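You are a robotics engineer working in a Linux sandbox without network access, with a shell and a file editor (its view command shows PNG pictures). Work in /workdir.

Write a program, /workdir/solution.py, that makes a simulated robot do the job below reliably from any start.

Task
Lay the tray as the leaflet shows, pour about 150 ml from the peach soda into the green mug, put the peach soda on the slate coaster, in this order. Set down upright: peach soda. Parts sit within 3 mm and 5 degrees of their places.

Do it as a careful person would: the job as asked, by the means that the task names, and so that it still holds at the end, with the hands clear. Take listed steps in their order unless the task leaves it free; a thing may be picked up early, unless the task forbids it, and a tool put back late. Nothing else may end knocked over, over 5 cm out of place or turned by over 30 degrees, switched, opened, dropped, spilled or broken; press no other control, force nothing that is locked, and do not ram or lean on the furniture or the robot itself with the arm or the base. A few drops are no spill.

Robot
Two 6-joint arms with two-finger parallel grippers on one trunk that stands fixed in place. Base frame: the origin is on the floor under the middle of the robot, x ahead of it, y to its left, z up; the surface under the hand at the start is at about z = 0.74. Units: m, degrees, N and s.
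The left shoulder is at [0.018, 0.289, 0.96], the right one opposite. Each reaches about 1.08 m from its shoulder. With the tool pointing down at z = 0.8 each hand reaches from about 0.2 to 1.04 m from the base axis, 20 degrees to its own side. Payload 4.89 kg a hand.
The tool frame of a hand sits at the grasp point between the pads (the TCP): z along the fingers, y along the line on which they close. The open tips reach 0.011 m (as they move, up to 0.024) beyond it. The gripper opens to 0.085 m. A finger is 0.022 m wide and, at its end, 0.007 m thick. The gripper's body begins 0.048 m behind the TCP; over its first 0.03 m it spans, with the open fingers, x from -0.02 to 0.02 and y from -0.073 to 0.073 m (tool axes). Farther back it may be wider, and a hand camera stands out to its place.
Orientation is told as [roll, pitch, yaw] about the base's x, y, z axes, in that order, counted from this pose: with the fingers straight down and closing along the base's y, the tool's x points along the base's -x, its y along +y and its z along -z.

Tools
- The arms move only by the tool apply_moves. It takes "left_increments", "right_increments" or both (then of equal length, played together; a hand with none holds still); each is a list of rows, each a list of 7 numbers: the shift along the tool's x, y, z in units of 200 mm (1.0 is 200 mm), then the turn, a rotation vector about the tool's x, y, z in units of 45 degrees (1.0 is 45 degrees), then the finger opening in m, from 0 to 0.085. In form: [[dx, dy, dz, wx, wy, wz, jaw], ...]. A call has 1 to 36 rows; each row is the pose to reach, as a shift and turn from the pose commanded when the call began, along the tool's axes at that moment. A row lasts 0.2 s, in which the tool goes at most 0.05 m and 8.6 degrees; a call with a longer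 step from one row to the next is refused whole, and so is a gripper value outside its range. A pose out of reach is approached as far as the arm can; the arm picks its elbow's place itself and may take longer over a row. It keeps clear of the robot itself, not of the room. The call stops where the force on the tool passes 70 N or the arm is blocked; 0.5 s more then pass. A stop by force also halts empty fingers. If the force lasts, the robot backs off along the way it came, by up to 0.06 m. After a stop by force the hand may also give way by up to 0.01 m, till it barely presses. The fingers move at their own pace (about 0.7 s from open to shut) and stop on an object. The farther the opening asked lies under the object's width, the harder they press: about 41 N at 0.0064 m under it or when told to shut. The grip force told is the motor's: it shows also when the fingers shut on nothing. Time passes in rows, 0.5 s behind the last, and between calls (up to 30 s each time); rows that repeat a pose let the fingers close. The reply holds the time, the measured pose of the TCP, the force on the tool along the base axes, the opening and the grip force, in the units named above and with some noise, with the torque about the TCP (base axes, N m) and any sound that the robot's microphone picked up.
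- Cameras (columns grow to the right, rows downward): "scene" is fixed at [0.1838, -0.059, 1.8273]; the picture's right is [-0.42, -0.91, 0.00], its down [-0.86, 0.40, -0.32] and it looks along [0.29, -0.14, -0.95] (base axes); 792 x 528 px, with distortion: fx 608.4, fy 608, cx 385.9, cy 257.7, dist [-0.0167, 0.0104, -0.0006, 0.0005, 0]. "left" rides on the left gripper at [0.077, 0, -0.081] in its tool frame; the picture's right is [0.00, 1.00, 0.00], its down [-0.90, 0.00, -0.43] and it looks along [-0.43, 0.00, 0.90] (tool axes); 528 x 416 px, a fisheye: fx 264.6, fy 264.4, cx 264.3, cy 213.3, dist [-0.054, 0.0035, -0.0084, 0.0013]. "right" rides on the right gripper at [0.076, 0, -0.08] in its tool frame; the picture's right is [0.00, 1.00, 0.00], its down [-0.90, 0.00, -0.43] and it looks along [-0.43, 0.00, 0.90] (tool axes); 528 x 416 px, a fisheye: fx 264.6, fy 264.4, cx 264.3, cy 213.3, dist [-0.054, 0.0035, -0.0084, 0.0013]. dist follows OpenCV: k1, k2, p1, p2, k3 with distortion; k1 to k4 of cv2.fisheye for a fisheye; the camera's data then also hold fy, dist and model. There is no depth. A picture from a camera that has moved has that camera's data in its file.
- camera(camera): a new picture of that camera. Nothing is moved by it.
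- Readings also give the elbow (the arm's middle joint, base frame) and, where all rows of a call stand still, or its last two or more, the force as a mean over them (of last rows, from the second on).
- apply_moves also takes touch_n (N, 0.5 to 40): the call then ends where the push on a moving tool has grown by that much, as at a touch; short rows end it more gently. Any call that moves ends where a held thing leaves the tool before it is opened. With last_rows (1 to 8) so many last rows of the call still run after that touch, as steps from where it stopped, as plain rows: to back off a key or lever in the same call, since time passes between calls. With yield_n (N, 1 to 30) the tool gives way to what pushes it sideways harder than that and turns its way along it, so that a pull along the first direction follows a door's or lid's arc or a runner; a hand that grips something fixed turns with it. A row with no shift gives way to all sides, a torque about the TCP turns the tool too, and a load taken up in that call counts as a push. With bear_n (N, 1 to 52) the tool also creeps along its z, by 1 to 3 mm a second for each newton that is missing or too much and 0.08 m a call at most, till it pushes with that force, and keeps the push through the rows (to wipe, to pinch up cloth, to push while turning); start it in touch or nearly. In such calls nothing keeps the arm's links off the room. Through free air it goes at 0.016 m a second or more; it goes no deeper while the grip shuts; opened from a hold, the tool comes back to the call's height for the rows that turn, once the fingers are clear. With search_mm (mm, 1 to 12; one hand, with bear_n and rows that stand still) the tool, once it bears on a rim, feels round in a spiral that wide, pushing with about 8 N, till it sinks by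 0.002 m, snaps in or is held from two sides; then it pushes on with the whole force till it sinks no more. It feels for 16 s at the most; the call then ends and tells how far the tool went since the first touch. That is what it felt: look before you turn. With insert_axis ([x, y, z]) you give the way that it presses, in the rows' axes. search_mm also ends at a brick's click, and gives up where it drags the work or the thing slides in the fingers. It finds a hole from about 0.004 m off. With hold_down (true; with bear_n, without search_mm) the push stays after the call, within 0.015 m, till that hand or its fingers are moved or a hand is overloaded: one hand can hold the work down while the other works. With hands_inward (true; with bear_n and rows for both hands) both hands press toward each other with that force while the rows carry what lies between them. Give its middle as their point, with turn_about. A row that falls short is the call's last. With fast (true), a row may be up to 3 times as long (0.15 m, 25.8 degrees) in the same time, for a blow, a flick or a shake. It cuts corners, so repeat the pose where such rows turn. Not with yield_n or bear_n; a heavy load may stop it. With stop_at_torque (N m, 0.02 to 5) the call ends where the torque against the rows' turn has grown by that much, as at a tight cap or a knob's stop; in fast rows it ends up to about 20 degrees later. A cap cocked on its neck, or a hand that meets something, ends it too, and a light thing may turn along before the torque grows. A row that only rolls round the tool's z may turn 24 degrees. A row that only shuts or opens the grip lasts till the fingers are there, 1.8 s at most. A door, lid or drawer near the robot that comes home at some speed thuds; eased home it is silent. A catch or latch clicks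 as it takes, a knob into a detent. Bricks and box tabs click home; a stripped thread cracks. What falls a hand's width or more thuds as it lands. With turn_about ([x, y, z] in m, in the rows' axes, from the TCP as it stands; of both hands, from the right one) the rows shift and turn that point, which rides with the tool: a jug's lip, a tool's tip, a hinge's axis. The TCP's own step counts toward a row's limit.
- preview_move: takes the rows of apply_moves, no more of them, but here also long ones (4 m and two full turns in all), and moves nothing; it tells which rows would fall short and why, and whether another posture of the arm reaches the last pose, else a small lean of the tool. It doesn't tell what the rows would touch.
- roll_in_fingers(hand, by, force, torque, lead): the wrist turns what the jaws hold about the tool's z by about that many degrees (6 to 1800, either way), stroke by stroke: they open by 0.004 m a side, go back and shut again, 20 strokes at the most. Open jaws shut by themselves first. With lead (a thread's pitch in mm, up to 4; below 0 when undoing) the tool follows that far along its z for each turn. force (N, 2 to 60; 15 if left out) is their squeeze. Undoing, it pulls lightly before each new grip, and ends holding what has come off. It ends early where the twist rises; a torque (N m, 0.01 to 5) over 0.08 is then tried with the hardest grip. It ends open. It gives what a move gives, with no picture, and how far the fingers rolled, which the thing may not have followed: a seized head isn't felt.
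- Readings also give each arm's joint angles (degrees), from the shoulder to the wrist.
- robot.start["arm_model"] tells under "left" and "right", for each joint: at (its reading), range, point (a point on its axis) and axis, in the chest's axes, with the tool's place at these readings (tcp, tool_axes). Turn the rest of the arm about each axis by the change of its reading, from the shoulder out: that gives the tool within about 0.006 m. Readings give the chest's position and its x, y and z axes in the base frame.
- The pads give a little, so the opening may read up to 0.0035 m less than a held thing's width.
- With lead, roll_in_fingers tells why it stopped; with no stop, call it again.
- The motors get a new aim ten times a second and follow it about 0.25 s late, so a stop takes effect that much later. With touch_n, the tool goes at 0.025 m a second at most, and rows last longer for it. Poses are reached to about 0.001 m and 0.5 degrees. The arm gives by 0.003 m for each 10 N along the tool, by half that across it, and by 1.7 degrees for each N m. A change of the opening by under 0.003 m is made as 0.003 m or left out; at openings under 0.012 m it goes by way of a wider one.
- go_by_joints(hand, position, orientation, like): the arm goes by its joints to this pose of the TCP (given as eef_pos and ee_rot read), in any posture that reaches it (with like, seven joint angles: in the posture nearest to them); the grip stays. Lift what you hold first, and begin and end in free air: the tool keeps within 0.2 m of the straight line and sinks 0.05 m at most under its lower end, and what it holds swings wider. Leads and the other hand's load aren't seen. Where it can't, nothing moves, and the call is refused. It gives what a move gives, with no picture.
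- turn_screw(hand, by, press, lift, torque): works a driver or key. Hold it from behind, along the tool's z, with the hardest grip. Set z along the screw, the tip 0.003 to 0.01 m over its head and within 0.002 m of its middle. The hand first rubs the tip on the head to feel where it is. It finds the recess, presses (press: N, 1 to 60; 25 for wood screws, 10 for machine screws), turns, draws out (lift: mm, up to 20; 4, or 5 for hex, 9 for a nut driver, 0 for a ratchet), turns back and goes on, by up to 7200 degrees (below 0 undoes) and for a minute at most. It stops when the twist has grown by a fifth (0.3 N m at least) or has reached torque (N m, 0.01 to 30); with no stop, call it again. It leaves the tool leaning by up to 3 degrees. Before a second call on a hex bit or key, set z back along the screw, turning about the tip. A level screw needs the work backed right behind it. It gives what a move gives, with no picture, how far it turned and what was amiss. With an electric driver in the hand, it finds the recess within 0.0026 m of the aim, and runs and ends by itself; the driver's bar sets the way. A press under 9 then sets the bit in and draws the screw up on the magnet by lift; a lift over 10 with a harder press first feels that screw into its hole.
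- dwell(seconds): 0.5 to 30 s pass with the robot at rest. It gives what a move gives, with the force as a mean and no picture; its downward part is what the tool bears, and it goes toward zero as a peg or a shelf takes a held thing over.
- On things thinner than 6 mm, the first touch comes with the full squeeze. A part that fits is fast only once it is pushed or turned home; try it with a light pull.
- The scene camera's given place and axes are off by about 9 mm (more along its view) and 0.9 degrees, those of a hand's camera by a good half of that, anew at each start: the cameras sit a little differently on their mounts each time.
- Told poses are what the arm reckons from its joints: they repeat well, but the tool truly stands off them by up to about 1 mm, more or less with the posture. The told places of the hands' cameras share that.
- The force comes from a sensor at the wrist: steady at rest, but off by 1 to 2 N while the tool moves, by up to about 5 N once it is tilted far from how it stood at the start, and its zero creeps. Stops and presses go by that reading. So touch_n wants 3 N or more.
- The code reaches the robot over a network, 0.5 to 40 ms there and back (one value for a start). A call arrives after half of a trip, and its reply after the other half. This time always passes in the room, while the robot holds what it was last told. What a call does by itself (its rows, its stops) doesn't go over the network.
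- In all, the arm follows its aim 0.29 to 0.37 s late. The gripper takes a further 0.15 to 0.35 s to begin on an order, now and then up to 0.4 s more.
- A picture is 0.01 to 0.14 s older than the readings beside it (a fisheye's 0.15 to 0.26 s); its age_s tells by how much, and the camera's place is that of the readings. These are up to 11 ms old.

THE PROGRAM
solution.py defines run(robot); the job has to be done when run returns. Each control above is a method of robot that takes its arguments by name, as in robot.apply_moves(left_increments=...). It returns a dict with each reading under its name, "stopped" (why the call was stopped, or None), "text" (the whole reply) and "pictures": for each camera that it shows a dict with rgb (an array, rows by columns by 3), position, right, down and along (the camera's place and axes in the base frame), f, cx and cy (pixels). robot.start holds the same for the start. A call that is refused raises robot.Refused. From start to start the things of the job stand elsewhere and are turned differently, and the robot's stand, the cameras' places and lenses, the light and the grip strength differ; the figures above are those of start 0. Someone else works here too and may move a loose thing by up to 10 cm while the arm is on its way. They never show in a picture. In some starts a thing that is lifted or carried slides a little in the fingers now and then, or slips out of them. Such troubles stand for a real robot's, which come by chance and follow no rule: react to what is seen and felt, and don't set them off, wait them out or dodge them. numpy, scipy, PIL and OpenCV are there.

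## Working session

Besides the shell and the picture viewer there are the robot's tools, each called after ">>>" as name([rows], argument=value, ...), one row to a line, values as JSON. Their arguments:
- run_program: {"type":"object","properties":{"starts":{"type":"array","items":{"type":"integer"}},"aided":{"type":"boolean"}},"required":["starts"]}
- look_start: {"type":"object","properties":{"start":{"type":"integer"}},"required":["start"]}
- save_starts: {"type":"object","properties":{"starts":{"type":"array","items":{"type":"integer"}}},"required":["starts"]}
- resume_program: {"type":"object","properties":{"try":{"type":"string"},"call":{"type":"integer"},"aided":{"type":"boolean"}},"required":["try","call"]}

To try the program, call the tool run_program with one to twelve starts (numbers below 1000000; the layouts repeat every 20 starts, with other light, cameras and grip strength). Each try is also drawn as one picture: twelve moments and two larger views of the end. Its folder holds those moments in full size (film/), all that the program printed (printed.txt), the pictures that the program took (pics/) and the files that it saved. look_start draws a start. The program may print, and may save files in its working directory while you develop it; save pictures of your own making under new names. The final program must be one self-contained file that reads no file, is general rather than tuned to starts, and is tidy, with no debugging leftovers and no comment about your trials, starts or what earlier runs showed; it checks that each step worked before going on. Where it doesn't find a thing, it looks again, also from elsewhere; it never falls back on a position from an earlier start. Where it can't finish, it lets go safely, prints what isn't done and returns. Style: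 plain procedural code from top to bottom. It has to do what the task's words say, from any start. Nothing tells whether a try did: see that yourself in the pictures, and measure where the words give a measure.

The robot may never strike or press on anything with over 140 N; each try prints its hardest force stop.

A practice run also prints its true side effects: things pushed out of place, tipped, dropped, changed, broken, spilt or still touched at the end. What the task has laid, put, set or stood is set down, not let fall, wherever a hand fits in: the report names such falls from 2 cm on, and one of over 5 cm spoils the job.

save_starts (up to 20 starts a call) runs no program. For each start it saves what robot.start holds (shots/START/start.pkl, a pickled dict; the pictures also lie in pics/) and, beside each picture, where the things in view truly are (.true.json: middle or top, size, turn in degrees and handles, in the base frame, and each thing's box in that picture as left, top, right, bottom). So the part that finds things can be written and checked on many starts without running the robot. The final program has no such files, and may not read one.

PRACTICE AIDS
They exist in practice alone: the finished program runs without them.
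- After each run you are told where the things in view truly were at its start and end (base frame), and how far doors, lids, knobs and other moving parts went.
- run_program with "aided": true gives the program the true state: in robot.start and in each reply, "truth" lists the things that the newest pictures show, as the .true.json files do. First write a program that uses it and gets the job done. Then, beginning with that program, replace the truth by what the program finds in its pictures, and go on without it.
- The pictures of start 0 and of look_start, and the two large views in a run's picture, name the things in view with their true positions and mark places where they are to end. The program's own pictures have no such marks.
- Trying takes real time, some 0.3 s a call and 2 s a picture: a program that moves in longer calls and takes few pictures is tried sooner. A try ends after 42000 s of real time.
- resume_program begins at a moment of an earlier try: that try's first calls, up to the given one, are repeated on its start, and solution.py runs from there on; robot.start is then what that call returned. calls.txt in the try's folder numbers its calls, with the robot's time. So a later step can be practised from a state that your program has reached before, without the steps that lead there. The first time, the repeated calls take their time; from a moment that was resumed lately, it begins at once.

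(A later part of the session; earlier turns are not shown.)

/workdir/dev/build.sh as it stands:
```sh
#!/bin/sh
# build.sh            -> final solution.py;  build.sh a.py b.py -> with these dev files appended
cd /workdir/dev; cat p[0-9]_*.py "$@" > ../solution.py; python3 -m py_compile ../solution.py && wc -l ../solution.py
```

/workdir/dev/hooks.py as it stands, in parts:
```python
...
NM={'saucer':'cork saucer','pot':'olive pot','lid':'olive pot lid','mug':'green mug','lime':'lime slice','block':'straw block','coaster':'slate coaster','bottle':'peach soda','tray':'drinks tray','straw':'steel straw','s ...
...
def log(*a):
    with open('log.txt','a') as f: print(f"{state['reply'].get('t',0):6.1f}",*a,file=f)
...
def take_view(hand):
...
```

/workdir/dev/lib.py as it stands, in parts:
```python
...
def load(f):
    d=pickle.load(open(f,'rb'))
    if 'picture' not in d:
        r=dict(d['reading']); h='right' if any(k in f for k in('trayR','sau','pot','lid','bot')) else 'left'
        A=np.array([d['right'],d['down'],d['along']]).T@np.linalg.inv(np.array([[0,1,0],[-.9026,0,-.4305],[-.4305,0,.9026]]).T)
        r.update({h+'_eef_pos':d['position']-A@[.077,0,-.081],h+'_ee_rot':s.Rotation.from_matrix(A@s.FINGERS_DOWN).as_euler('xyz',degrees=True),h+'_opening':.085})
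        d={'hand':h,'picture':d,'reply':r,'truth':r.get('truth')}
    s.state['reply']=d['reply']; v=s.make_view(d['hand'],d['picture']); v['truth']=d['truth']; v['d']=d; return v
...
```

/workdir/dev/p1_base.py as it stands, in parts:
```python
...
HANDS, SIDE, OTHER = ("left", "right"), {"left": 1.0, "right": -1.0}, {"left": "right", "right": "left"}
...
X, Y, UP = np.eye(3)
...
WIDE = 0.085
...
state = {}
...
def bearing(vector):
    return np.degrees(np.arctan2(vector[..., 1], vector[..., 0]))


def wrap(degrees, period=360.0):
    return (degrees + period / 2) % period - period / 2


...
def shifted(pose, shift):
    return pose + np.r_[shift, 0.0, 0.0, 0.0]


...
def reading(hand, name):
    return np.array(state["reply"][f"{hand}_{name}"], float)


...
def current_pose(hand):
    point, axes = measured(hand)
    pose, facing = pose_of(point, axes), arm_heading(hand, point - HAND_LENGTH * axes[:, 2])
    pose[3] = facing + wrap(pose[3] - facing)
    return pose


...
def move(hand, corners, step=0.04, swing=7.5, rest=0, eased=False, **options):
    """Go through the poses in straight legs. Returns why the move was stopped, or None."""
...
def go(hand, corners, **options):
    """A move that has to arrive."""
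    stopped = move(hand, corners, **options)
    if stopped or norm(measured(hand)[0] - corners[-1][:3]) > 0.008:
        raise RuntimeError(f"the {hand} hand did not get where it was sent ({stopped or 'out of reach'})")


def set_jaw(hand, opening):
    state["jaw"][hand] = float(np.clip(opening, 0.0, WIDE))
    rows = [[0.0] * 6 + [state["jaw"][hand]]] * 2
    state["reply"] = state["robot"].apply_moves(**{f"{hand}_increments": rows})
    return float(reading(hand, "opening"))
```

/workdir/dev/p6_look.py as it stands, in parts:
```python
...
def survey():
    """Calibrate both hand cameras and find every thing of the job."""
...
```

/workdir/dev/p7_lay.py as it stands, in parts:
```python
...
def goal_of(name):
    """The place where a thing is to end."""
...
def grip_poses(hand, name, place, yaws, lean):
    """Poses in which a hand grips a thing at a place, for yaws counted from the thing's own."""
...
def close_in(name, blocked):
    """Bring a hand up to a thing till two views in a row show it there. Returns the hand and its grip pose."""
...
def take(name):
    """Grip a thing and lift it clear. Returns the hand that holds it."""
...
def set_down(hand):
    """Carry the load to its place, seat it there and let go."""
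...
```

View /tmp/a.png

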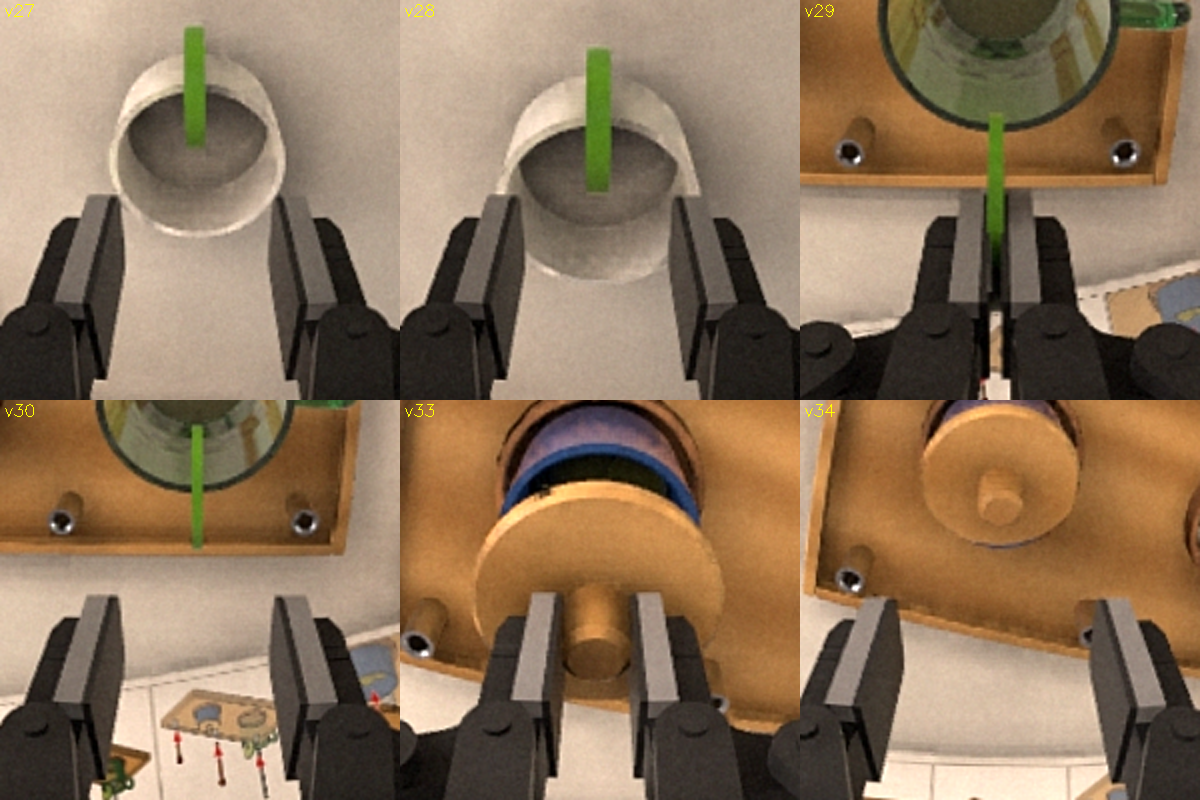

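```bash
cd /workdir/runs; for s in 41 42 43 44 45 46 48; do echo "== $s"; awk '/plan straw/{p=1} /plan bottle/{p=0} p' 009_start$s/log.txt | grep -E 'plan|load|lower|SITS|there (straw|stirrer|pick)|TOUCH' | grep -v 'NOT there' | cut -c1-130 | awk '/plan stirrer/{p=1} /plan pick/{p=0} p' | head -24; done
```

```text
== 41
 242.8 plan stirrer ('left', 0, 75)
 251.8   there stirrer q 1.00 [701.2 266.  816.5] tilt 0.4 yaw -19.5 | err [1.2 1.  0.5] ttilt 0
 253.3   there stirrer q 0.97 [701.3 266.1 816.5] tilt 0.5 yaw -19.5 | err [1.3 1.1 0.5] ttilt 0
 265.8   load stirrer q 0.97 d [0. 0. 0.] [700.3 -49.7 876. ] tilt 0.0 yaw -29.9 | err [ 1.3 -0.7 -0. ] ttilt 1
 270.7   move left off [ 0.1 -0.3  9.9] F [0.1 0.2 1.8] TOUCH 
 270.7   lower [ 0.1 -0.3 -0.1] [-30.    0.3   0. ]
 274.3   there stirrer q 0.88 [701.4 -54.3 825.4] tilt 3.1 yaw -0.0 | err [ 1.4 -1.3 -0.6] ttilt 3
 274.3 !!SITS NOT stirrer [ 0.1 -0.   0. ] tilt 3.1
 274.3 plan stirrer ('left', 0, 330)
 276.1   there stirrer q 0.95 [701.3 -54.2 825.4] tilt 3.2 yaw -0.0 | err [ 1.3 -1.2 -0.6] ttilt 3
 277.7   there stirrer q 0.97 [701.6 -54.2 825.4] tilt 3.2 yaw -0.0 | err [ 1.6 -1.2 -0.6] ttilt 3
 287.5   load stirrer q 0.97 d [0. 0. 0.] [702.5 -49.8 876.4] tilt 0.4 yaw -29.9 | err [-0.5 -3.8 -0.6] ttilt 3
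 291.0   move left off [-0.  -0.1 35.4] F [0.2 0.7 1.3] TOUCH 
 293.2   move left off [-0.2  0.2 35.6] F [ 0.  -0.1  1.3] TOUCH 
 310.6 !!lower failed [ 4.1 -4.2 22.4] [-30.    1.5   0. ]
 313.6   load stirrer q 0.95 d [0. 0. 0.] [701.6 -50.4 876.4] tilt 0.1 yaw -29.9 | err [ 2.6 -4.4 -3.6] ttilt 3
 317.2   move left off [ 0.5  0.6 32.2] F [-0.3 -0.3  1.4] TOUCH 
 319.5   move left off [-0.1  0.7 32.3] F [-0.2 -0.4  1.8] TOUCH 
 336.8 !!lower failed [-2.2 -4.2 18.7] [-30.    1.5   0. ]
 339.9   load stirrer q 0.92 d [0. 0. 0.] [702.3 -51.2 876.5] tilt 0.0 yaw -29.9 | err [ 3.3 -6.2 -7.5] ttilt 5
 345.2   move left off [-0.1 -0.2  2.7] F [-0.1  0.2  0.9] TOUCH 
 345.2   lower [-0.1 -0.2 -7.3] [-30.    1.5   0. ]
 348.8 !!SITS NOT stirrer [0. 0. 0.] tilt 0.0
 348.8 plan stirrer ('left', 0, 330)
== 42
 246.9 plan stirrer ('left', 0, 75)
 251.2   there stirrer q 1.00 [773.2 361.2 816.5] tilt 0.3 yaw 1.2 | err [-0.8  0.2  0.5] ttilt 0
 252.7   there stirrer q 1.00 [773.4 361.3 816.5] tilt 0.4 yaw 1.2 | err [-0.6  0.3  0.5] ttilt 0
 265.8   load stirrer q 1.00 d [0. 0. 0.] [698.9  49.5 877.8] tilt 0.5 yaw -15.1 | err [ 0.9  0.5 -0.2] ttilt 1
 270.9   move left off [0.4 0.1 9.9] F [ 0.5 -0.2 -0.3] TOUCH 
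 270.9   lower [ 0.4  0.1 -0.1] [-15.    0.4   0. ]
 274.7   there stirrer q 0.97 [700.5  48.8 825.5] tilt 0.7 yaw -0.0 | err [-0.5 -0.2 -0.5] ttilt 0
 274.7 SITS stirrer [-0.1 -0.5  0. ] tilt 0.7
== 43
 218.2 plan stirrer ('left', 0, 75)
 221.4   there stirrer q 1.00 [819.1 436.4 816.5] tilt 0.3 yaw -15.0 | err [0.1 0.4 0.5] ttilt 0
 222.8   there stirrer q 0.97 [819.5 436.5 816.5] tilt 0.4 yaw -14.9 | err [0.5 0.5 0.5] ttilt 0
 234.6   load stirrer q 0.97 d [0. 0. 0.] [751.2  99.3 878.5] tilt 0.3 yaw -14.8 | err [1.2 0.3 0.5] ttilt 1
 239.5   move left off [ 0.4 -0.1  9.9] F [ 0.8 -0.5  0.6] TOUCH 
 239.5   lower [ 0.4 -0.1 -0.1] [-15.    0.6   0. ]
 242.8   there stirrer q 1.00 [755.7 100.8 825.4] tilt 3.4 yaw -0.0 | err [ 1.7 -0.2 -0.6] ttilt 3
 242.8 !!SITS NOT stirrer [ 0.1 -0.3  0. ] tilt 3.4
 242.8 plan stirrer ('left', 0, 345)
 244.5   there stirrer q 0.97 [755.7 100.7 825.4] tilt 3.5 yaw -0.1 | err [ 1.7 -0.3 -0.6] ttilt 3
 245.9   there stirrer q 0.97 [755.8 100.3 825.4] tilt 3.6 yaw -0.0 | err [ 1.8 -0.7 -0.6] ttilt 3
 255.1   load stirrer q 0.97 d [0. 0. 0.] [751.4 100.7 875.8] tilt 0.3 yaw -14.6 | err [ 1.4  0.7 -0.2] ttilt 1
 259.7   move left off [0.8 0.  9.8] F [-0.3 -0.1  0.1] TOUCH 
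 259.7   lower [ 0.8  0.  -0.2] [-15.   3.   0.]
 263.1   there stirrer q 1.00 [750.7 103.  825.4] tilt 2.7 yaw -0.0 | err [ 0.7  0.  -0.6] ttilt 3
 263.1 !!SITS NOT stirrer [-0.1 -0.3  0. ] tilt 2.7
 263.1 plan stirrer ('left', 0, 330)
 265.1   there stirrer q 0.95 [750.6 102.9 825.4] tilt 2.8 yaw -0.0 | err [ 0.6 -0.1 -0.6] ttilt 3
 266.5   there stirrer q 0.97 [750.7 102.8 825.4] tilt 2.7 yaw -0.0 | err [ 0.7 -0.2 -0.6] ttilt 3
 276.3   load stirrer q 0.97 d [0. 0. 0.] [752.   99.8 877.1] tilt 0.4 yaw -14.9 | err [1.  1.8 0.1] ttilt 2
 279.8   move left off [ 0.2  0.  35.7] F [-0.3 -0.5  0.3] TOUCH 
 281.9   move left off [ 0.3 -0.1 35.5] F [-0.2 -0.1 -0.2] TOUCH 
 292.1   lower [-0.1  3.5 -1.3] [-15.   -1.3   0. ]
 295.7   there stirrer q 0.97 [750.1 104.  825.4] tilt 3.0 yaw -0.0 | err [ 0.1  1.  -0.6] ttilt 4
== 44
 245.8 plan stirrer ('left', 0, 285)
 248.6   there stirrer q 0.97 [791.6 308.4 816.5] tilt 0.5 yaw 20.2 | err [-0.4  0.4  0.5] ttilt 0
 250.1   there stirrer q 0.95 [791.9 308.6 816.5] tilt 0.4 yaw 20.2 | err [-0.1  0.6  0.5] ttilt 0
 262.2   load stirrer q 0.95 d [0. 0. 0.] [750.1   0.1 878.1] tilt 0.5 yaw -30.2 | err [0.1 0.1 0.1] ttilt 1
 267.2   move left off [-0.2 -0.1  9.8] F [-0.6 -0.2  1.8] TOUCH 
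 267.2   lower [-0.2 -0.1 -0.2] [-30.    0.5   0. ]
 270.7   there stirrer q 0.97 [750.6   0.8 825.5] tilt 0.1 yaw 0.0 | err [0.6 0.8 0.5] ttilt 0
 270.7 SITS stirrer [-0.1 -0.1  0. ] tilt 0.1
== 45
 251.0 plan stirrer ('left', 0, 75)
 254.3   there stirrer q 1.00 [717.5 449.  816.5] tilt 0.4 yaw -11.5 | err [-0.5 -0.   0.5] ttilt 0
 255.9   there stirrer q 1.00 [717.8 449.  816.5] tilt 0.4 yaw -11.5 | err [-0.2  0.   0.5] ttilt 0
 268.0   load stirrer q 1.00 d [0. 0. 0.] [699.8 100.3 876.5] tilt 0.2 yaw -15.0 | err [-0.2  0.3  0.5] ttilt 1
 272.9   move left off [ 0.2 -0.3 10. ] F [ 1.1 -0.5  0.9] TOUCH 
 272.9   lower [ 0.2 -0.3 -0. ] [-15.1   0.2   0. ]
 276.6   there stirrer q 0.90 [701.3  99.  825.5] tilt 0.5 yaw -0.1 | err [ 0.3 -1.  -0.5] ttilt 0
 276.6 SITS stirrer [-0.  -0.2  0. ] tilt 0.5
== 46
 216.3 plan stirrer ('left', 0, 75)
 220.5   there stirrer q 0.95 [742.2 519.8 816.5] tilt 0.0 yaw 18.8 | err [-1.8 -0.2  0.5] ttilt 0
 222.0   there stirrer q 1.00 [741.8 519.9 816.5] tilt 0.1 yaw 18.7 | err [-2.2 -0.1  0.5] ttilt 0
 235.4   load stirrer q 1.00 d [0. 0. 0.] [750.9 149.1 874.9] tilt 0.1 yaw -14.9 | err [-0.1  1.1 -0.1] ttilt 0
 240.2   move left off [0.3 0.3 9.7] F [-0.4  0.4  1.5] TOUCH 
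 240.2   lower [ 0.3  0.3 -0.3] [-15.1  -0.1   0. ]
 244.0   there stirrer q 1.00 [753.5 148.6 825.4] tilt 2.8 yaw -0.0 | err [-0.5  0.6 -0.6] ttilt 3
 244.0 !!SITS NOT stirrer [ 0.  -0.4  0. ] tilt 2.8
 244.0 plan stirrer ('left', 0, 345)
 245.8   there stirrer q 0.97 [753.5 148.3 825.4] tilt 2.9 yaw -0.0 | err [-0.5  0.3 -0.6] ttilt 3
 247.3   there stirrer q 1.00 [753.6 148.6 825.4] tilt 2.8 yaw -0.1 | err [-0.4  0.6 -0.6] ttilt 3
 256.6   load stirrer q 1.00 d [0. 0. 0.] [750.7 150.7 876.4] tilt 0.4 yaw -14.9 | err [-0.3 -0.3 -0.6] ttilt 1
 261.4   move left off [ 0.2 -0.1  9.8] F [-0.1  0.1  1.9] TOUCH 
 261.4   lower [ 0.2 -0.1 -0.2] [-15.1   2.8   0. ]
 265.0   there stirrer q 0.95 [751.1 150.  825.5] tilt 0.6 yaw -0.1 | err [ 0.1 -0.  -0.5] ttilt 1
 265.0 SITS stirrer [-0.  -0.2  0. ] tilt 0.6
== 48
 215.1 plan stirrer ('left', 0, 285)
 217.7   there stirrer q 0.93 [556.4 358.8 816.5] tilt 0.4 yaw 28.6 | err [0.4 0.8 0.5] ttilt 0
 219.3   there stirrer q 0.82 [556.6 359.4 816.5] tilt 0.3 yaw 28.6 | err [0.6 1.4 0.5] ttilt 0
 231.0   load stirrer q 0.82 d [0. 0. 0.] [602.4  51.1 875.1] tilt 0.2 yaw -29.9 | err [0.4 1.1 0.1] ttilt 0
 235.8   move left off [ 0.1  0.2 10.1] F [-0.1 -0.4  1.8] TOUCH 
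 235.8   lower [0.1 0.2 0.1] [-29.9   0.4   0. ]
 239.6   there stirrer q 1.00 [600.8  50.3 825.5] tilt 0.4 yaw 0.1 | err [ 0.8  0.3 -0.5] ttilt 0
 239.6 SITS stirrer [-0.2 -0.3  0. ] tilt 0.4
```

```bash
cd /workdir/dev; cat > x6.py <<'EOF'
def tru(n):
    L=[t for t in state['reply'].get('truth') or [] if t['name']==NM[n] and 'centre' in t]
    return (L[0]['centre'],L[0]['tilt'],L[0].get('size')) if L else None
def wait(s): state['reply']=state['robot'].dwell(seconds=s)
def run(robot):
    state.clear()
    state.update(robot=robot, reply=robot.start, things={}, load={}, taken=set(), laid=set(),
                 jaw=dict.fromkeys(HANDS, WIDE), mount={hand: np.zeros(6) for hand in HANDS})
    for h in HANDS:
        for o in (8,6,5,5,4):
            set_jaw(h,.035); set_jaw(h,o/1000)
        set_jaw(h,WIDE)
    survey()
    hand=take('stirrer'); set_down(hand); take_view(hand); log('RES first',tru('stirrer'))
    yaw=current_pose(hand)[3]
    for rep in range(4):
      for m in 'abcde':
        pose=grip_poses(hand,'stirrer',goal_of('stirrer'),[yaw],0)[0]
        for _ in range(3):
            c,t,_s=tru('stirrer')
            if t<2: break
            d=np.array(c)-goal_of('stirrer')[0]; p=pose.copy(); p[3]=yaw+wrap(bearing(d)+90-yaw,180)
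            go(hand,[shifted(p,.04*UP)]); go(hand,[p],step=.02,rest=1); set_jaw(hand,.016); set_jaw(hand,.021); set_jaw(hand,.045); go(hand,[shifted(p,.04*UP)])
            log('RES straighten',tru('stirrer'))
        state['jaw'][hand]=.045
        go(hand,[shifted(pose,.04*UP)]); go(hand,[pose],step=.02,rest=1); set_jaw(hand,.013)
        if m!='e':
            go(hand,[shifted(pose,.008*UP)]); move(hand,[shifted(pose,-.01*UP)],step=.004,touch_n=4)
        if m in 'bd': move(hand,[shifted(current_pose(hand),.0008*UP)])
        if m in 'cde': set_jaw(hand,.021)
        set_jaw(hand,.045); go(hand,[shifted(pose,.04*UP)])
        log('RES',m,tru('stirrer'))
    hand,pose=close_in('lime',[])
    go(hand,[pose],step=.01,rest=1)
    for o in (7,6.5,6.5,6.5,6,6,6):
        set_jaw(hand,o/1000); wait(2); log('RES lime',o,reading(hand,'opening')*1000,reading(hand,'grip_force'),tru('lime')); set_jaw(hand,.02)
    set_jaw(hand,.035); go(hand,[shifted(pose,.05*UP)]); p=pose.copy(); p[3]+=90*SIDE[hand]; p[2]-=.012; state['jaw'][hand]=.06
    go(hand,[shifted(p,.06*UP)]); go(hand,[p],step=.01,rest=1)
    for o in (48,47,47,46,46,45):
        set_jaw(hand,o/1000); wait(2); log('RES limeD',o,reading(hand,'opening')*1000,reading(hand,'grip_force'),tru('lime')); set_jaw(hand,.06)
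    go(hand,[shifted(p,.06*UP)]); state['jaw'][hand]=.035; go(hand,[shifted(pose,.05*UP)]); go(hand,[pose],step=.01,rest=1)
    for o in (5.5,5.5,5,5,5):
        set_jaw(hand,o/1000); wait(2); log('RES lime',o,reading(hand,'opening')*1000,reading(hand,'grip_force'),tru('lime')); set_jaw(hand,.035)
EOF
./build.sh hooks.py x6.py
```

```text
1414 ../solution.py
```

>>> run_program(starts=[41,43,46,47], aided=true)

```text
start 41: the program crashed; ended at 37 s after 22 calls; force stops 0; side effects: none; picture: runs/010_start41/film.png
truly, at the start (base frame, m): cork saucer middle [0.432, 0.07, 0.748], turned -115.0 degrees; cork saucer middle [0.701, -0.287, 0.748], turned -147.0 degrees; green mug middle [0.544, 0.219, 0.784], turned 95.0 degrees; lime slice middle [0.612, 0.369, 0.78], turned -2.0 degrees; olive pot middle [0.464, -0.138, 0.765], turned 138.0 degrees; olive pot lid middle [0.565, -0.297, 0.756], turned -97.0 degrees; steel straw middle [0.667, 0.171, 0.826], turned -110.0 degrees; stirrer middle [0.7, 0.265, 0.816], turned -110.0 degrees; olive pick middle [0.683, 0.218, 0.792], turned -110.0 degrees; peach soda middle [0.536, -0.417, 0.847], turned -114.0 degrees; slate coaster top [0.71, -0.457, 0.748], turned -108.0 degrees; straw block middle [0.683, 0.218, 0.758], turned -110.0 degrees; garnish dish middle [0.647, 0.368, 0.76], turned -92.0 degrees; drinks tray middle [0.64, -0.05, 0.76], turned -90.0 degrees
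truly, at the end (base frame, m): cork saucer middle [0.432, 0.07, 0.748], turned -115.0 degrees; cork saucer middle [0.701, -0.287, 0.748], turned -147.0 degrees; green mug middle [0.544, 0.219, 0.784], turned 95.0 degrees; lime slice middle [0.612, 0.369, 0.78], turned -2.0 degrees; olive pot middle [0.464, -0.138, 0.765], turned 138.0 degrees; olive pot lid middle [0.565, -0.297, 0.756], turned -97.0 degrees; steel straw middle [0.667, 0.171, 0.826], turned -110.0 degrees; stirrer middle [0.7, 0.265, 0.816], turned -110.0 degrees; olive pick middle [0.683, 0.218, 0.792], turned -110.0 degrees; peach soda middle [0.536, -0.417, 0.847], turned -114.0 degrees; slate coaster top [0.71, -0.457, 0.748], turned -108.0 degrees; straw block middle [0.683, 0.218, 0.758], turned -110.0 degrees; garnish dish middle [0.647, 0.368, 0.76], turned -92.0 degrees; drinks tray middle [0.64, -0.05, 0.76], turned -90.0 degrees
Traceback (most recent call last):
  File "solution.py", line 1384, in run
    survey()
    ~~~~~~^^
  File "solution.py", line 899, in survey
    look_around("tray", spot_tray_roughly, [make_view(hand, state["reply"]["pictures"][hand]) for hand in HANDS])
                                                            ~~~~~~~~~~~~~~~~~~~~~~~~~~^^^^^^
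KeyError: 'left'

start 43: the program crashed; ended at 35 s after 22 calls; force stops 0; side effects: none; picture: runs/010_start43/film.png
truly, at the start (base frame, m): cork saucer middle [0.661, 0.379, 0.748], turned 157.0 degrees; cork saucer middle [0.558, -0.194, 0.748], turned 91.0 degrees; green mug middle [0.849, 0.557, 0.784], turned 51.0 degrees; lime slice middle [0.495, 0.41, 0.78], turned -14.0 degrees; olive pot middle [0.657, -0.127, 0.765], turned 159.0 degrees; olive pot lid middle [0.823, -0.182, 0.756], turned -144.0 degrees; steel straw middle [0.793, 0.339, 0.826], turned -105.0 degrees; stirrer middle [0.819, 0.436, 0.816], turned -105.0 degrees; olive pick middle [0.806, 0.387, 0.792], turned -105.0 degrees; peach soda middle [0.561, -0.349, 0.847], turned -162.0 degrees; slate coaster top [0.679, -0.311, 0.748], turned 6.0 degrees; garnish dish middle [0.529, 0.402, 0.76], turned -104.0 degrees
truly, at the end (base frame, m): cork saucer middle [0.661, 0.379, 0.748], turned 157.0 degrees; cork saucer middle [0.558, -0.194, 0.748], turned 91.0 degrees; green mug middle [0.849, 0.557, 0.784], turned 51.0 degrees; lime slice middle [0.495, 0.41, 0.78], turned -14.0 degrees; olive pot middle [0.657, -0.127, 0.765], turned 159.0 degrees; olive pot lid middle [0.823, -0.182, 0.756], turned -144.0 degrees; steel straw middle [0.793, 0.339, 0.826], turned -105.0 degrees; stirrer middle [0.819, 0.436, 0.816], turned -105.0 degrees; olive pick middle [0.806, 0.387, 0.792], turned -105.0 degrees; peach soda middle [0.561, -0.349, 0.847], turned -162.0 degrees; slate coaster top [0.679, -0.311, 0.748], turned 6.0 degrees; garnish dish middle [0.529, 0.402, 0.76], turned -104.0 degrees
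Traceback (most recent call last):
  File "solution.py", line 1384, in run
    survey()
    ~~~~~~^^
  File "solution.py", line 899, in survey
    look_around("tray", spot_tray_roughly, [make_view(hand, state["reply"]["pictures"][hand]) for hand in HANDS])
                                                            ~~~~~~~~~~~~~~~~~~~~~~~~~~^^^^^^
KeyError: 'left'

start 46: the program crashed; ended at 37 s after 22 calls; force stops 0; side effects: none; picture: runs/010_start46/film.png
truly, at the start (base frame, m): cork saucer middle [0.533, 0.384, 0.748], turned -84.0 degrees; cork saucer middle [0.506, -0.097, 0.748], turned -86.0 degrees; green mug middle [0.644, 0.397, 0.784], turned 79.0 degrees; lime slice middle [0.523, 0.56, 0.78], turned 10.0 degrees; olive pot middle [0.538, 0.101, 0.765], turned -59.0 degrees; olive pot lid middle [0.845, -0.1, 0.756], turned 136.0 degrees; steel straw middle [0.776, 0.425, 0.826], turned -71.0 degrees; stirrer middle [0.744, 0.52, 0.816], turned -71.0 degrees; olive pick middle [0.76, 0.472, 0.792], turned -71.0 degrees; peach soda middle [0.539, -0.298, 0.847], turned 42.0 degrees; slate coaster top [0.701, -0.203, 0.748], turned 20.0 degrees
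truly, at the end (base frame, m): cork saucer middle [0.533, 0.384, 0.748], turned -84.0 degrees; cork saucer middle [0.506, -0.097, 0.748], turned -86.0 degrees; green mug middle [0.644, 0.397, 0.784], turned 79.0 degrees; lime slice middle [0.523, 0.56, 0.78], turned 10.0 degrees; olive pot middle [0.538, 0.101, 0.765], turned -59.0 degrees; olive pot lid middle [0.845, -0.1, 0.756], turned 136.0 degrees; steel straw middle [0.776, 0.425, 0.826], turned -71.0 degrees; stirrer middle [0.744, 0.52, 0.816], turned -71.0 degrees; olive pick middle [0.76, 0.472, 0.792], turned -71.0 degrees; peach soda middle [0.539, -0.298, 0.847], turned 42.0 degrees; slate coaster top [0.701, -0.203, 0.748], turned 20.0 degrees
Traceback (most recent call last):
  File "solution.py", line 1384, in run
    survey()
    ~~~~~~^^
  File "solution.py", line 899, in survey
    look_around("tray", spot_tray_roughly, [make_view(hand, state["reply"]["pictures"][hand]) for hand in HANDS])
                                                            ~~~~~~~~~~~~~~~~~~~~~~~~~~^^^^^^
KeyError: 'left'

start 47: the program crashed; ended at 35 s after 22 calls; force stops 0; side effects: none; picture: runs/010_start47/film.png
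truly, at the start (base frame, m): cork saucer middle [0.379, 0.067, 0.748], turned -130.0 degrees; cork saucer middle [0.376, -0.352, 0.748], turned 126.0 degrees; green mug middle [0.537, 0.301, 0.784], turned -119.0 degrees; lime slice middle [0.334, 0.265, 0.78], turned 2.0 degrees; olive pot middle [0.369, -0.125, 0.765], turned -107.0 degrees; olive pot lid middle [0.491, -0.319, 0.756], turned 75.0 degrees; steel straw middle [0.64, 0.19, 0.826], turned -90.0 degrees; stirrer middle [0.64, 0.29, 0.816], turned -90.0 degrees; olive pick middle [0.64, 0.24, 0.792], turned -90.0 degrees; peach soda middle [0.446, -0.522, 0.847], turned -134.0 degrees; slate coaster top [0.68, -0.431, 0.748], turned -95.0 degrees; drinks tray middle [0.54, -0.05, 0.76], turned -90.0 degrees
truly, at the end (base frame, m): cork saucer middle [0.379, 0.067, 0.748], turned -130.0 degrees; cork saucer middle [0.376, -0.352, 0.748], turned 126.0 degrees; green mug middle [0.537, 0.301, 0.784], turned -119.0 degrees; lime slice middle [0.334, 0.265, 0.78], turned 2.0 degrees; olive pot middle [0.369, -0.125, 0.765], turned -107.0 degrees; olive pot lid middle [0.491, -0.319, 0.756], turned 75.0 degrees; steel straw middle [0.64, 0.19, 0.826], turned -90.0 degrees; stirrer middle [0.64, 0.29, 0.816], turned -90.0 degrees; olive pick middle [0.64, 0.24, 0.792], turned -90.0 degrees; peach soda middle [0.446, -0.522, 0.847], turned -134.0 degrees; slate coaster top [0.68, -0.431, 0.748], turned -95.0 degrees; drinks tray middle [0.54, -0.05, 0.76], turned -90.0 degrees
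Traceback (most recent call last):
  File "solution.py", line 1384, in run
    survey()
    ~~~~~~^^
  File "solution.py", line 899, in survey
    look_around("tray", spot_tray_roughly, [make_view(hand, state["reply"]["pictures"][hand]) for hand in HANDS])
                                                            ~~~~~~~~~~~~~~~~~~~~~~~~~~^^^^^^
KeyError: 'left'
```

```bash
cd /workdir/runs; for s in 41 43 46 47; do grep ' jaw ' 010_start$s/log.txt | grep -v -E ' (35|85)\.0 [0-9.]+ N' | awk '{printf "%s>%s(%sN) ", $4,$5,$7}'; echo; done; cd ../dev; python3 - <<'EOF'
t=open('x6.py').read()
a=t.index("    for h in HANDS:\n        for o in (8"); b=t.index("    survey()")
open('x6.py','w').write(t[:a]+t[b:])
EOF
./build.sh hooks.py x6.py
```

```text
8.0>7.7(0.0N) 6.0>5.3(0.0N) 5.0>4.1(0.1N) 5.0>4.3(0.0N) 4.0>4.3(0.0N) 8.0>8.4(0.0N) 6.0>6.7(0.1N) 5.0>5.3(0.2N) 5.0>4.8(0.0N) 4.0>3.1(0.1N) 
8.0>8.0(0.0N) 6.0>5.9(0.3N) 5.0>4.6(0.0N) 5.0>4.9(0.0N) 4.0>3.8(0.1N) 8.0>8.0(0.0N) 6.0>5.9(0.1N) 5.0>5.6(0.1N) 5.0>5.6(0.1N) 4.0>3.2(0.1N) 
8.0>7.9(0.0N) 6.0>5.6(0.1N) 5.0>5.6(0.0N) 5.0>5.3(0.0N) 4.0>5.0(0.1N) 8.0>7.9(0.1N) 6.0>5.9(0.0N) 5.0>5.9(0.0N) 5.0>4.0(0.0N) 4.0>4.0(0.1N) 
8.0>7.6(0.1N) 6.0>6.8(0.0N) 5.0>6.1(0.0N) 5.0>6.1(0.0N) 4.0>3.6(0.0N) 8.0>7.9(0.1N) 6.0>6.1(0.1N) 5.0>4.0(0.1N) 5.0>4.3(0.0N) 4.0>4.3(0.1N) 
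1410 ../solution.py
```

>>> run_program(starts=[41,43,47], aided=true)

```text
start 41: the program ran to its end; ended at 487 s after 287 calls; force stops 0; side effects: none; picture: runs/011_start41/film.png
truly, at the start (base frame, m): cork saucer middle [0.432, 0.07, 0.748], turned -115.0 degrees; cork saucer middle [0.701, -0.287, 0.748], turned -147.0 degrees; green mug middle [0.544, 0.219, 0.784], turned 95.0 degrees; lime slice middle [0.612, 0.369, 0.78], turned -2.0 degrees; olive pot middle [0.464, -0.138, 0.765], turned 138.0 degrees; olive pot lid middle [0.565, -0.297, 0.756], turned -97.0 degrees; steel straw middle [0.667, 0.171, 0.826], turned -110.0 degrees; stirrer middle [0.7, 0.265, 0.816], turned -110.0 degrees; olive pick middle [0.683, 0.218, 0.792], turned -110.0 degrees; peach soda middle [0.536, -0.417, 0.847], turned -114.0 degrees; slate coaster top [0.71, -0.457, 0.748], turned -108.0 degrees; straw block middle [0.683, 0.218, 0.758], turned -110.0 degrees; garnish dish middle [0.647, 0.368, 0.76], turned -92.0 degrees; drinks tray middle [0.64, -0.05, 0.76], turned -90.0 degrees
truly, at the end (base frame, m): cork saucer middle [0.432, 0.07, 0.748], turned -115.0 degrees; cork saucer middle [0.701, -0.287, 0.748], turned -147.0 degrees; green mug middle [0.544, 0.219, 0.784], turned 95.0 degrees; lime slice middle [0.613, 0.369, 0.78], turned -2.0 degrees; olive pot middle [0.464, -0.138, 0.765], turned 138.0 degrees; olive pot lid middle [0.565, -0.297, 0.756], turned -97.0 degrees; steel straw middle [0.667, 0.171, 0.826], turned -110.0 degrees; stirrer middle [0.7, -0.05, 0.826], turned 161.0 degrees; olive pick middle [0.683, 0.218, 0.792], turned -110.0 degrees; peach soda middle [0.536, -0.417, 0.847], turned -114.0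 degrees; slate coaster top [0.71, -0.457, 0.748], turned -108.0 degrees; garnish dish middle [0.648, 0.368, 0.76], turned -92.0 degrees; straw block middle [0.683, 0.218, 0.758], turned -110.0 degrees; bottle cap middle [0.485, -0.534, 0.748], turned -159.0 degrees; drinks tray middle [0.64, -0.05, 0.76], turned -90.0 degrees

start 43: the program ran to its end; ended at 440 s after 281 calls; force stops 0; side effects: none; picture: runs/011_start43/film.png
truly, at the start (base frame, m): cork saucer middle [0.661, 0.379, 0.748], turned 157.0 degrees; cork saucer middle [0.558, -0.194, 0.748], turned 91.0 degrees; green mug middle [0.849, 0.557, 0.784], turned 51.0 degrees; lime slice middle [0.495, 0.41, 0.78], turned -14.0 degrees; olive pot middle [0.657, -0.127, 0.765], turned 159.0 degrees; olive pot lid middle [0.823, -0.182, 0.756], turned -144.0 degrees; steel straw middle [0.793, 0.339, 0.826], turned -105.0 degrees; stirrer middle [0.819, 0.436, 0.816], turned -105.0 degrees; olive pick middle [0.806, 0.387, 0.792], turned -105.0 degrees; peach soda middle [0.561, -0.349, 0.847], turned -162.0 degrees; slate coaster top [0.679, -0.311, 0.748], turned 6.0 degrees; garnish dish middle [0.529, 0.402, 0.76], turned -104.0 degrees
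truly, at the end (base frame, m): cork saucer middle [0.661, 0.379, 0.748], turned 157.0 degrees; cork saucer middle [0.558, -0.194, 0.748], turned 91.0 degrees; green mug middle [0.849, 0.557, 0.784], turned 51.0 degrees; lime slice middle [0.497, 0.409, 0.78], turned -14.0 degrees; olive pot middle [0.657, -0.127, 0.765], turned 159.0 degrees; olive pot lid middle [0.823, -0.182, 0.756], turned -144.0 degrees; steel straw middle [0.793, 0.339, 0.826], turned -105.0 degrees; stirrer middle [0.75, 0.098, 0.826], turned 177.0 degrees; olive pick middle [0.806, 0.387, 0.792], turned -105.0 degrees; peach soda middle [0.561, -0.349, 0.847], turned -162.0 degrees; slate coaster top [0.679, -0.311, 0.748], turned 6.0 degrees; garnish dish middle [0.531, 0.402, 0.76], turned -104.0 degrees; straw block middle [0.806, 0.387, 0.758], turned -105.0 degrees; drinks tray middle [0.69, 0.1, 0.76], turned -90.0 degrees; bottle cap middle [0.539, -0.434, 0.748], turned -172.0 degrees

start 47: the program ran to its end; ended at 611 s after 387 calls; force stops 0; side effects: sv lime broken; picture: runs/011_start47/film.png
truly, at the start (base frame, m): cork saucer middle [0.379, 0.067, 0.748], turned -130.0 degrees; cork saucer middle [0.376, -0.352, 0.748], turned 126.0 degrees; green mug middle [0.537, 0.301, 0.784], turned -119.0 degrees; lime slice middle [0.334, 0.265, 0.78], turned 2.0 degrees; olive pot middle [0.369, -0.125, 0.765], turned -107.0 degrees; olive pot lid middle [0.491, -0.319, 0.756], turned 75.0 degrees; steel straw middle [0.64, 0.19, 0.826], turned -90.0 degrees; stirrer middle [0.64, 0.29, 0.816], turned -90.0 degrees; olive pick middle [0.64, 0.24, 0.792], turned -90.0 degrees; peach soda middle [0.446, -0.522, 0.847], turned -134.0 degrees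; slate coaster top [0.68, -0.431, 0.748], turned -95.0 degrees; drinks tray middle [0.54, -0.05, 0.76], turned -90.0 degrees
truly, at the end (base frame, m): cork saucer middle [0.379, 0.067, 0.748], turned -130.0 degrees; cork saucer middle [0.376, -0.352, 0.748], turned 126.0 degrees; green mug middle [0.537, 0.301, 0.784], turned -119.0 degrees; lime slice middle [0.337, 0.264, 0.78], turned 2.0 degrees; olive pot middle [0.369, -0.125, 0.765], turned -107.0 degrees; olive pot lid middle [0.491, -0.319, 0.756], turned 75.0 degrees; steel straw middle [0.64, 0.19, 0.826], turned -90.0 degrees; stirrer middle [0.603, -0.047, 0.826], turned 163.0 degrees; olive pick middle [0.64, 0.24, 0.792], turned -90.0 degrees; peach soda middle [0.446, -0.522, 0.847], turned -134.0 degrees; slate coaster top [0.68, -0.431, 0.748], turned -95.0 degrees; garnish dish middle [0.371, 0.266, 0.76], turned -89.0 degrees; straw block middle [0.64, 0.24, 0.758], turned -90.0 degrees; drinks tray middle [0.54, -0.05, 0.76], turned -90.0 degrees
```

```bash
cd /workdir/runs; for s in 41 43 47; do echo == $s; grep -E 'RES|!!' 011_start$s/log.txt | grep -v lime | sed -E 's/, \[0.0[0-9, .]*\]\)//; s/ *[0-9.]+ RES //; s/, 0.82[0-9]\]//' | tr '\n' ';'; echo;  grep -E 'RES lime' 011_start$s/log.txt | cut -c1-100; done
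```

```text
== 41
first ([0.704, -0.052, 3;straighten ([0.701, -0.05, 0;a ([0.7, -0.05, 0;b ([0.701, -0.05, 0;c ([0.701, -0.05, 0;d ([0.704, -0.052, 3;straighten ([0.701, -0.05, 0;e ([0.7, -0.05, 0;a ([0.702, -0.05, 1;b ([0.702, -0.051, 1;c ([0.702, -0.051, 1;d ([0.704, -0.052, 4;straighten ([0.7, -0.05, 0;e ([0.7, -0.05, 0;a ([0.7, -0.05, 1;b ([0.701, -0.051, 0;c ([0.702, -0.051, 1;d ([0.704, -0.051, 2;straighten ([0.704, -0.052, 3;straighten ([0.7, -0.05, 0;e ([0.701, -0.053, 2;straighten ([0.701, -0.051, 1;a ([0.701, -0.05, 0;b ([0.701, -0.05, 0;c ([0.7, -0.05, 0;d ([0.7, -0.05, 0;e ([0.7, -0.05, 0;
 373.8 RES lime 7 6.7 0.7 ([0.612, 0.369, 0.78], 0, [0.048, 0.007, 0.048])
 379.4 RES lime 6.5 6.7 1.7 ([0.612, 0.369, 0.78], 0, [0.048, 0.007, 0.048])
 384.9 RES lime 6.5 7.7 0.1 ([0.612, 0.369, 0.78], 0, [0.048, 0.007, 0.048])
 390.4 RES lime 6.5 6.7 0.1 ([0.612, 0.369, 0.78], 0, [0.048, 0.007, 0.048])
 396.0 RES lime 6 6.7 1.4 ([0.612, 0.369, 0.78], 0, [0.048, 0.007, 0.048])
 401.5 RES lime 6 6.7 2.2 ([0.612, 0.369, 0.78], 0, [0.048, 0.007, 0.048])
 407.3 RES lime 6 6.7 3.0 ([0.612, 0.369, 0.78], 0, [0.048, 0.007, 0.048])
 421.0 RES limeD 48 48.5 0.2 ([0.613, 0.369, 0.78], 3, [0.048, 0.007, 0.048])
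 426.6 RES limeD 47 48.0 0.3 ([0.613, 0.369, 0.78], 0, [0.048, 0.007, 0.048])
 432.3 RES limeD 47 47.5 1.0 ([0.613, 0.369, 0.78], 0, [0.048, 0.007, 0.048])
 438.5 RES limeD 46 46.1 0.0 ([0.613, 0.369, 0.78], 0, [0.048, 0.007, 0.048])
 444.2 RES limeD 46 46.1 0.1 ([0.613, 0.369, 0.78], 0, [0.048, 0.007, 0.048])
 449.8 RES limeD 45 45.1 1.4 ([0.613, 0.369, 0.78], 0, [0.048, 0.007, 0.048])
 461.6 RES lime 5.5 6.7 3.3 ([0.613, 0.369, 0.78], 0, [0.048, 0.007, 0.048])
 467.6 RES lime 5.5 6.7 2.7 ([0.613, 0.369, 0.78], 0, [0.048, 0.007, 0.048])
 473.7 RES lime 5 6.7 3.0 ([0.613, 0.369, 0.78], 0, [0.048, 0.007, 0.048])
 479.7 RES lime 5 6.7 2.9 ([0.613, 0.369, 0.78], 0, [0.048, 0.007, 0.048])
 485.6 RES lime 5 6.7 3.0 ([0.613, 0.369, 0.78], 0, [0.048, 0.007, 0.048])
== 43
first ([0.75, 0.1, 1;a ([0.749, 0.102, 2;straighten ([0.753, 0.103, 3;straighten ([0.751, 0.099, 0;b ([0.751, 0.1, 0;c ([0.75, 0.1, 0;d ([0.752, 0.1, 0;e ([0.751, 0.1, 0;a ([0.751, 0.101, 0;b ([0.751, 0.101, 0;c ([0.751, 0.101, 0;d ([0.751, 0.101, 0;e ([0.751, 0.1, 0;a ([0.751, 0.1, 0;b ([0.751, 0.1, 1;c ([0.754, 0.099, 3;straighten ([0.75, 0.1, 0;d ([0.747, 0.1, 4;straighten ([0.752, 0.1, 0;e ([0.752, 0.1, 0;a ([0.748, 0.1, 3;straighten ([0.751, 0.1, 0;b ([0.751, 0.099, 0;c ([0.751, 0.101, 0;d ([0.75, 0.101, 1;e ([0.75, 0.098, 3;
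 333.6 RES lime 7 6.6 1.3 ([0.495, 0.411, 0.78], 0, [0.048, 0.007, 0.048])
 338.9 RES lime 6.5 6.6 1.6 ([0.495, 0.411, 0.78], 0, [0.048, 0.007, 0.048])
 344.1 RES lime 6.5 6.6 2.1 ([0.495, 0.411, 0.78], 0, [0.048, 0.007, 0.048])
 349.4 RES lime 6.5 7.3 0.0 ([0.495, 0.411, 0.78], 0, [0.048, 0.007, 0.048])
 354.9 RES lime 6 6.6 0.7 ([0.495, 0.411, 0.78], 0, [0.048, 0.007, 0.048])
 360.1 RES lime 6 6.6 1.6 ([0.495, 0.411, 0.78], 0, [0.048, 0.007, 0.048])
 365.6 RES lime 6 6.6 2.4 ([0.495, 0.411, 0.78], 0, [0.048, 0.007, 0.048])
 378.4 RES limeD 48 48.599999999999994 0.2 ([0.497, 0.41, 0.78], 2, [0.048, 0.007, 0.048])
 383.6 RES limeD 47 47.300000000000004 1.4 ([0.497, 0.41, 0.78], 0, [0.048, 0.007, 0.048])
 388.9 RES limeD 47 47.9 1.2 ([0.497, 0.41, 0.78], 0, [0.048, 0.007, 0.048])
 394.4 RES limeD 46 46.9 2.0 ([0.497, 0.41, 0.78], 0, [0.048, 0.007, 0.048])
 399.6 RES limeD 46 45.8 2.9 ([0.497, 0.41, 0.78], 0, [0.048, 0.007, 0.048])
 405.1 RES limeD 45 44.4 0.5 ([0.498, 0.41, 0.78], 0, [0.048, 0.007, 0.048])
 416.5 RES lime 5.5 6.6 2.8 ([0.497, 0.409, 0.78], 0, [0.048, 0.007, 0.048])
 422.0 RES lime 5.5 6.6 3.0 ([0.497, 0.409, 0.78], 0, [0.048, 0.007, 0.048])
 427.8 RES lime 5 5.3 16.6 ([0.497, 0.409, 0.78], 0, [0.048, 0.007, 0.048])
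 433.5 RES lime 5 5.6 3.5 ([0.497, 0.409, 0.78], 0, [0.048, 0.007, 0.048])
 438.8 RES lime 5 5.6 3.5 ([0.497, 0.409, 0.78], 0, [0.048, 0.007, 0.048])
== 47
first ([0.6, -0.048, 2;straighten ([0.599, -0.052, 2;straighten ([0.601, -0.05, 0;a ([0.604, -0.048, 4;straighten ([0.601, -0.05, 0;b ([0.602, -0.053, 3;straighten ([0.6, -0.05, 1;c ([0.604, -0.049, 3;straighten ([0.6, -0.048, 2;straighten ([0.603, -0.048, 3;straighten ([0.602, -0.049, 2;d ([0.604, -0.052, 4;straighten ([0.601, -0.05, 0;e ([0.603, -0.052, 3;straighten ([0.601, -0.05, 0;a ([0.601, -0.054, 4;straighten ([0.6, -0.049, 1;b ([0.601, -0.051, 1;c ([0.6, -0.05, 0;d ([0.599, -0.047, 3;straighten ([0.597, -0.05, 4;straighten ([0.604, -0.05, 3;straighten ([0.603, -0.047, 3;e ([0.599, -0.047, 3;straighten ([0.601, -0.05, 0;a ([0.6, -0.05, 0;b ([0.6, -0.05, 0;c ([0.6, -0.05, 0;d ([0.604, -0.051, 3;straighten ([0.6, -0.05, 1;e ([0.601, -0.052, 2;straighten ([0.605, -0.05, 4;straighten ([0.603, -0.052, 3;straighten ([0.599, -0.051, 1;a ([0.602, -0.047, 2;straighten ([0.6, -0.05, 1;b ([0.602, -0.047, 3;straighten ([0.601, -0.05, 0;c ([0.6, -0.051, 1;d ([0.604, -0.052, 4;straighten ([0.603, -0.048, 3;straighten ([0.601, -0.05, 0;e ([0.603, -0.047, 4;
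 502.3 RES lime 7 7.2 0.1 ([0.334, 0.265, 0.78], 0, [0.048, 0.007, 0.048])
 507.7 RES lime 6.5 6.8 1.4 ([0.334, 0.265, 0.78], 0, [0.048, 0.007, 0.048])
 513.3 RES lime 6.5 6.8 3.1 ([0.334, 0.265, 0.78], 0, [0.048, 0.007, 0.048])
 518.7 RES lime 6.5 7.2 0.0 ([0.334, 0.265, 0.78], 0, [0.048, 0.007, 0.048])
 524.1 RES lime 6 6.8 2.1 ([0.334, 0.265, 0.78], 0, [0.048, 0.007, 0.048])
 529.5 RES lime 6 6.8 3.8 ([0.334, 0.265, 0.78], 0, [0.048, 0.007, 0.048])
 534.9 RES lime 6 6.8 0.3 ([0.335, 0.265, 0.78], 0, [0.048, 0.007, 0.048])
 547.9 RES limeD 48 47.9 0.1 ([0.337, 0.265, 0.78], 2, [0.048, 0.007, 0.048])
 553.0 RES limeD 47 47.5 1.8 ([0.337, 0.265, 0.78], 0, [0.048, 0.007, 0.048])
 558.5 RES limeD 47 47.9 0.9 ([0.337, 0.265, 0.78], 0, [0.048, 0.007, 0.048])
 563.9 RES limeD 46 46.800000000000004 1.4 ([0.337, 0.265, 0.78], 0, [0.048, 0.007, 0.048])
 569.5 RES limeD 46 46.1 3.4 ([0.337, 0.265, 0.78], 0, [0.048, 0.007, 0.048])
 574.9 RES limeD 45 46.1 3.6 ([0.337, 0.265, 0.78], 0, [0.048, 0.007, 0.048])
 586.4 RES lime 5.5 3.2 23.7 ([0.337, 0.264, 0.78], 0, [0.048, 0.007, 0.048])
 592.0 RES lime 5.5 6.1000000000000005 0.1 ([0.337, 0.264, 0.78], 0, [0.048, 0.007, 0.048])
 597.8 RES lime 5 6.1000000000000005 0.1 ([0.337, 0.264, 0.78], 0, [0.048, 0.007, 0.048])
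 603.4 RES lime 5 6.1000000000000005 0.0 ([0.337, 0.264, 0.78], 0, [0.048, 0.007, 0.048])
 609.0 RES lime 5 5.8 0.1 ([0.337, 0.264, 0.78], 0, [0.048, 0.007, 0.048])
```

```bash
cd /workdir
ls start0/pics shots/0 shots/0/pics; python3 -c "
import json
for t in json.load(open('shots/0/pics/000_scene.true.json')): print(t)
" 2>&1 | cut -c1-300 | head -30
```

```text
shots/0:
pics
start.pkl

shots/0/pics:
000_left.json
000_left.png
000_left.true.json
000_right.json
000_right.png
000_right.true.json
000_scene.json
000_scene.png
000_scene.true.json

start0/pics:
000_left.json
000_left.png
000_right.json
000_right.png
000_scene.json
000_scene.png
time_s
things
```

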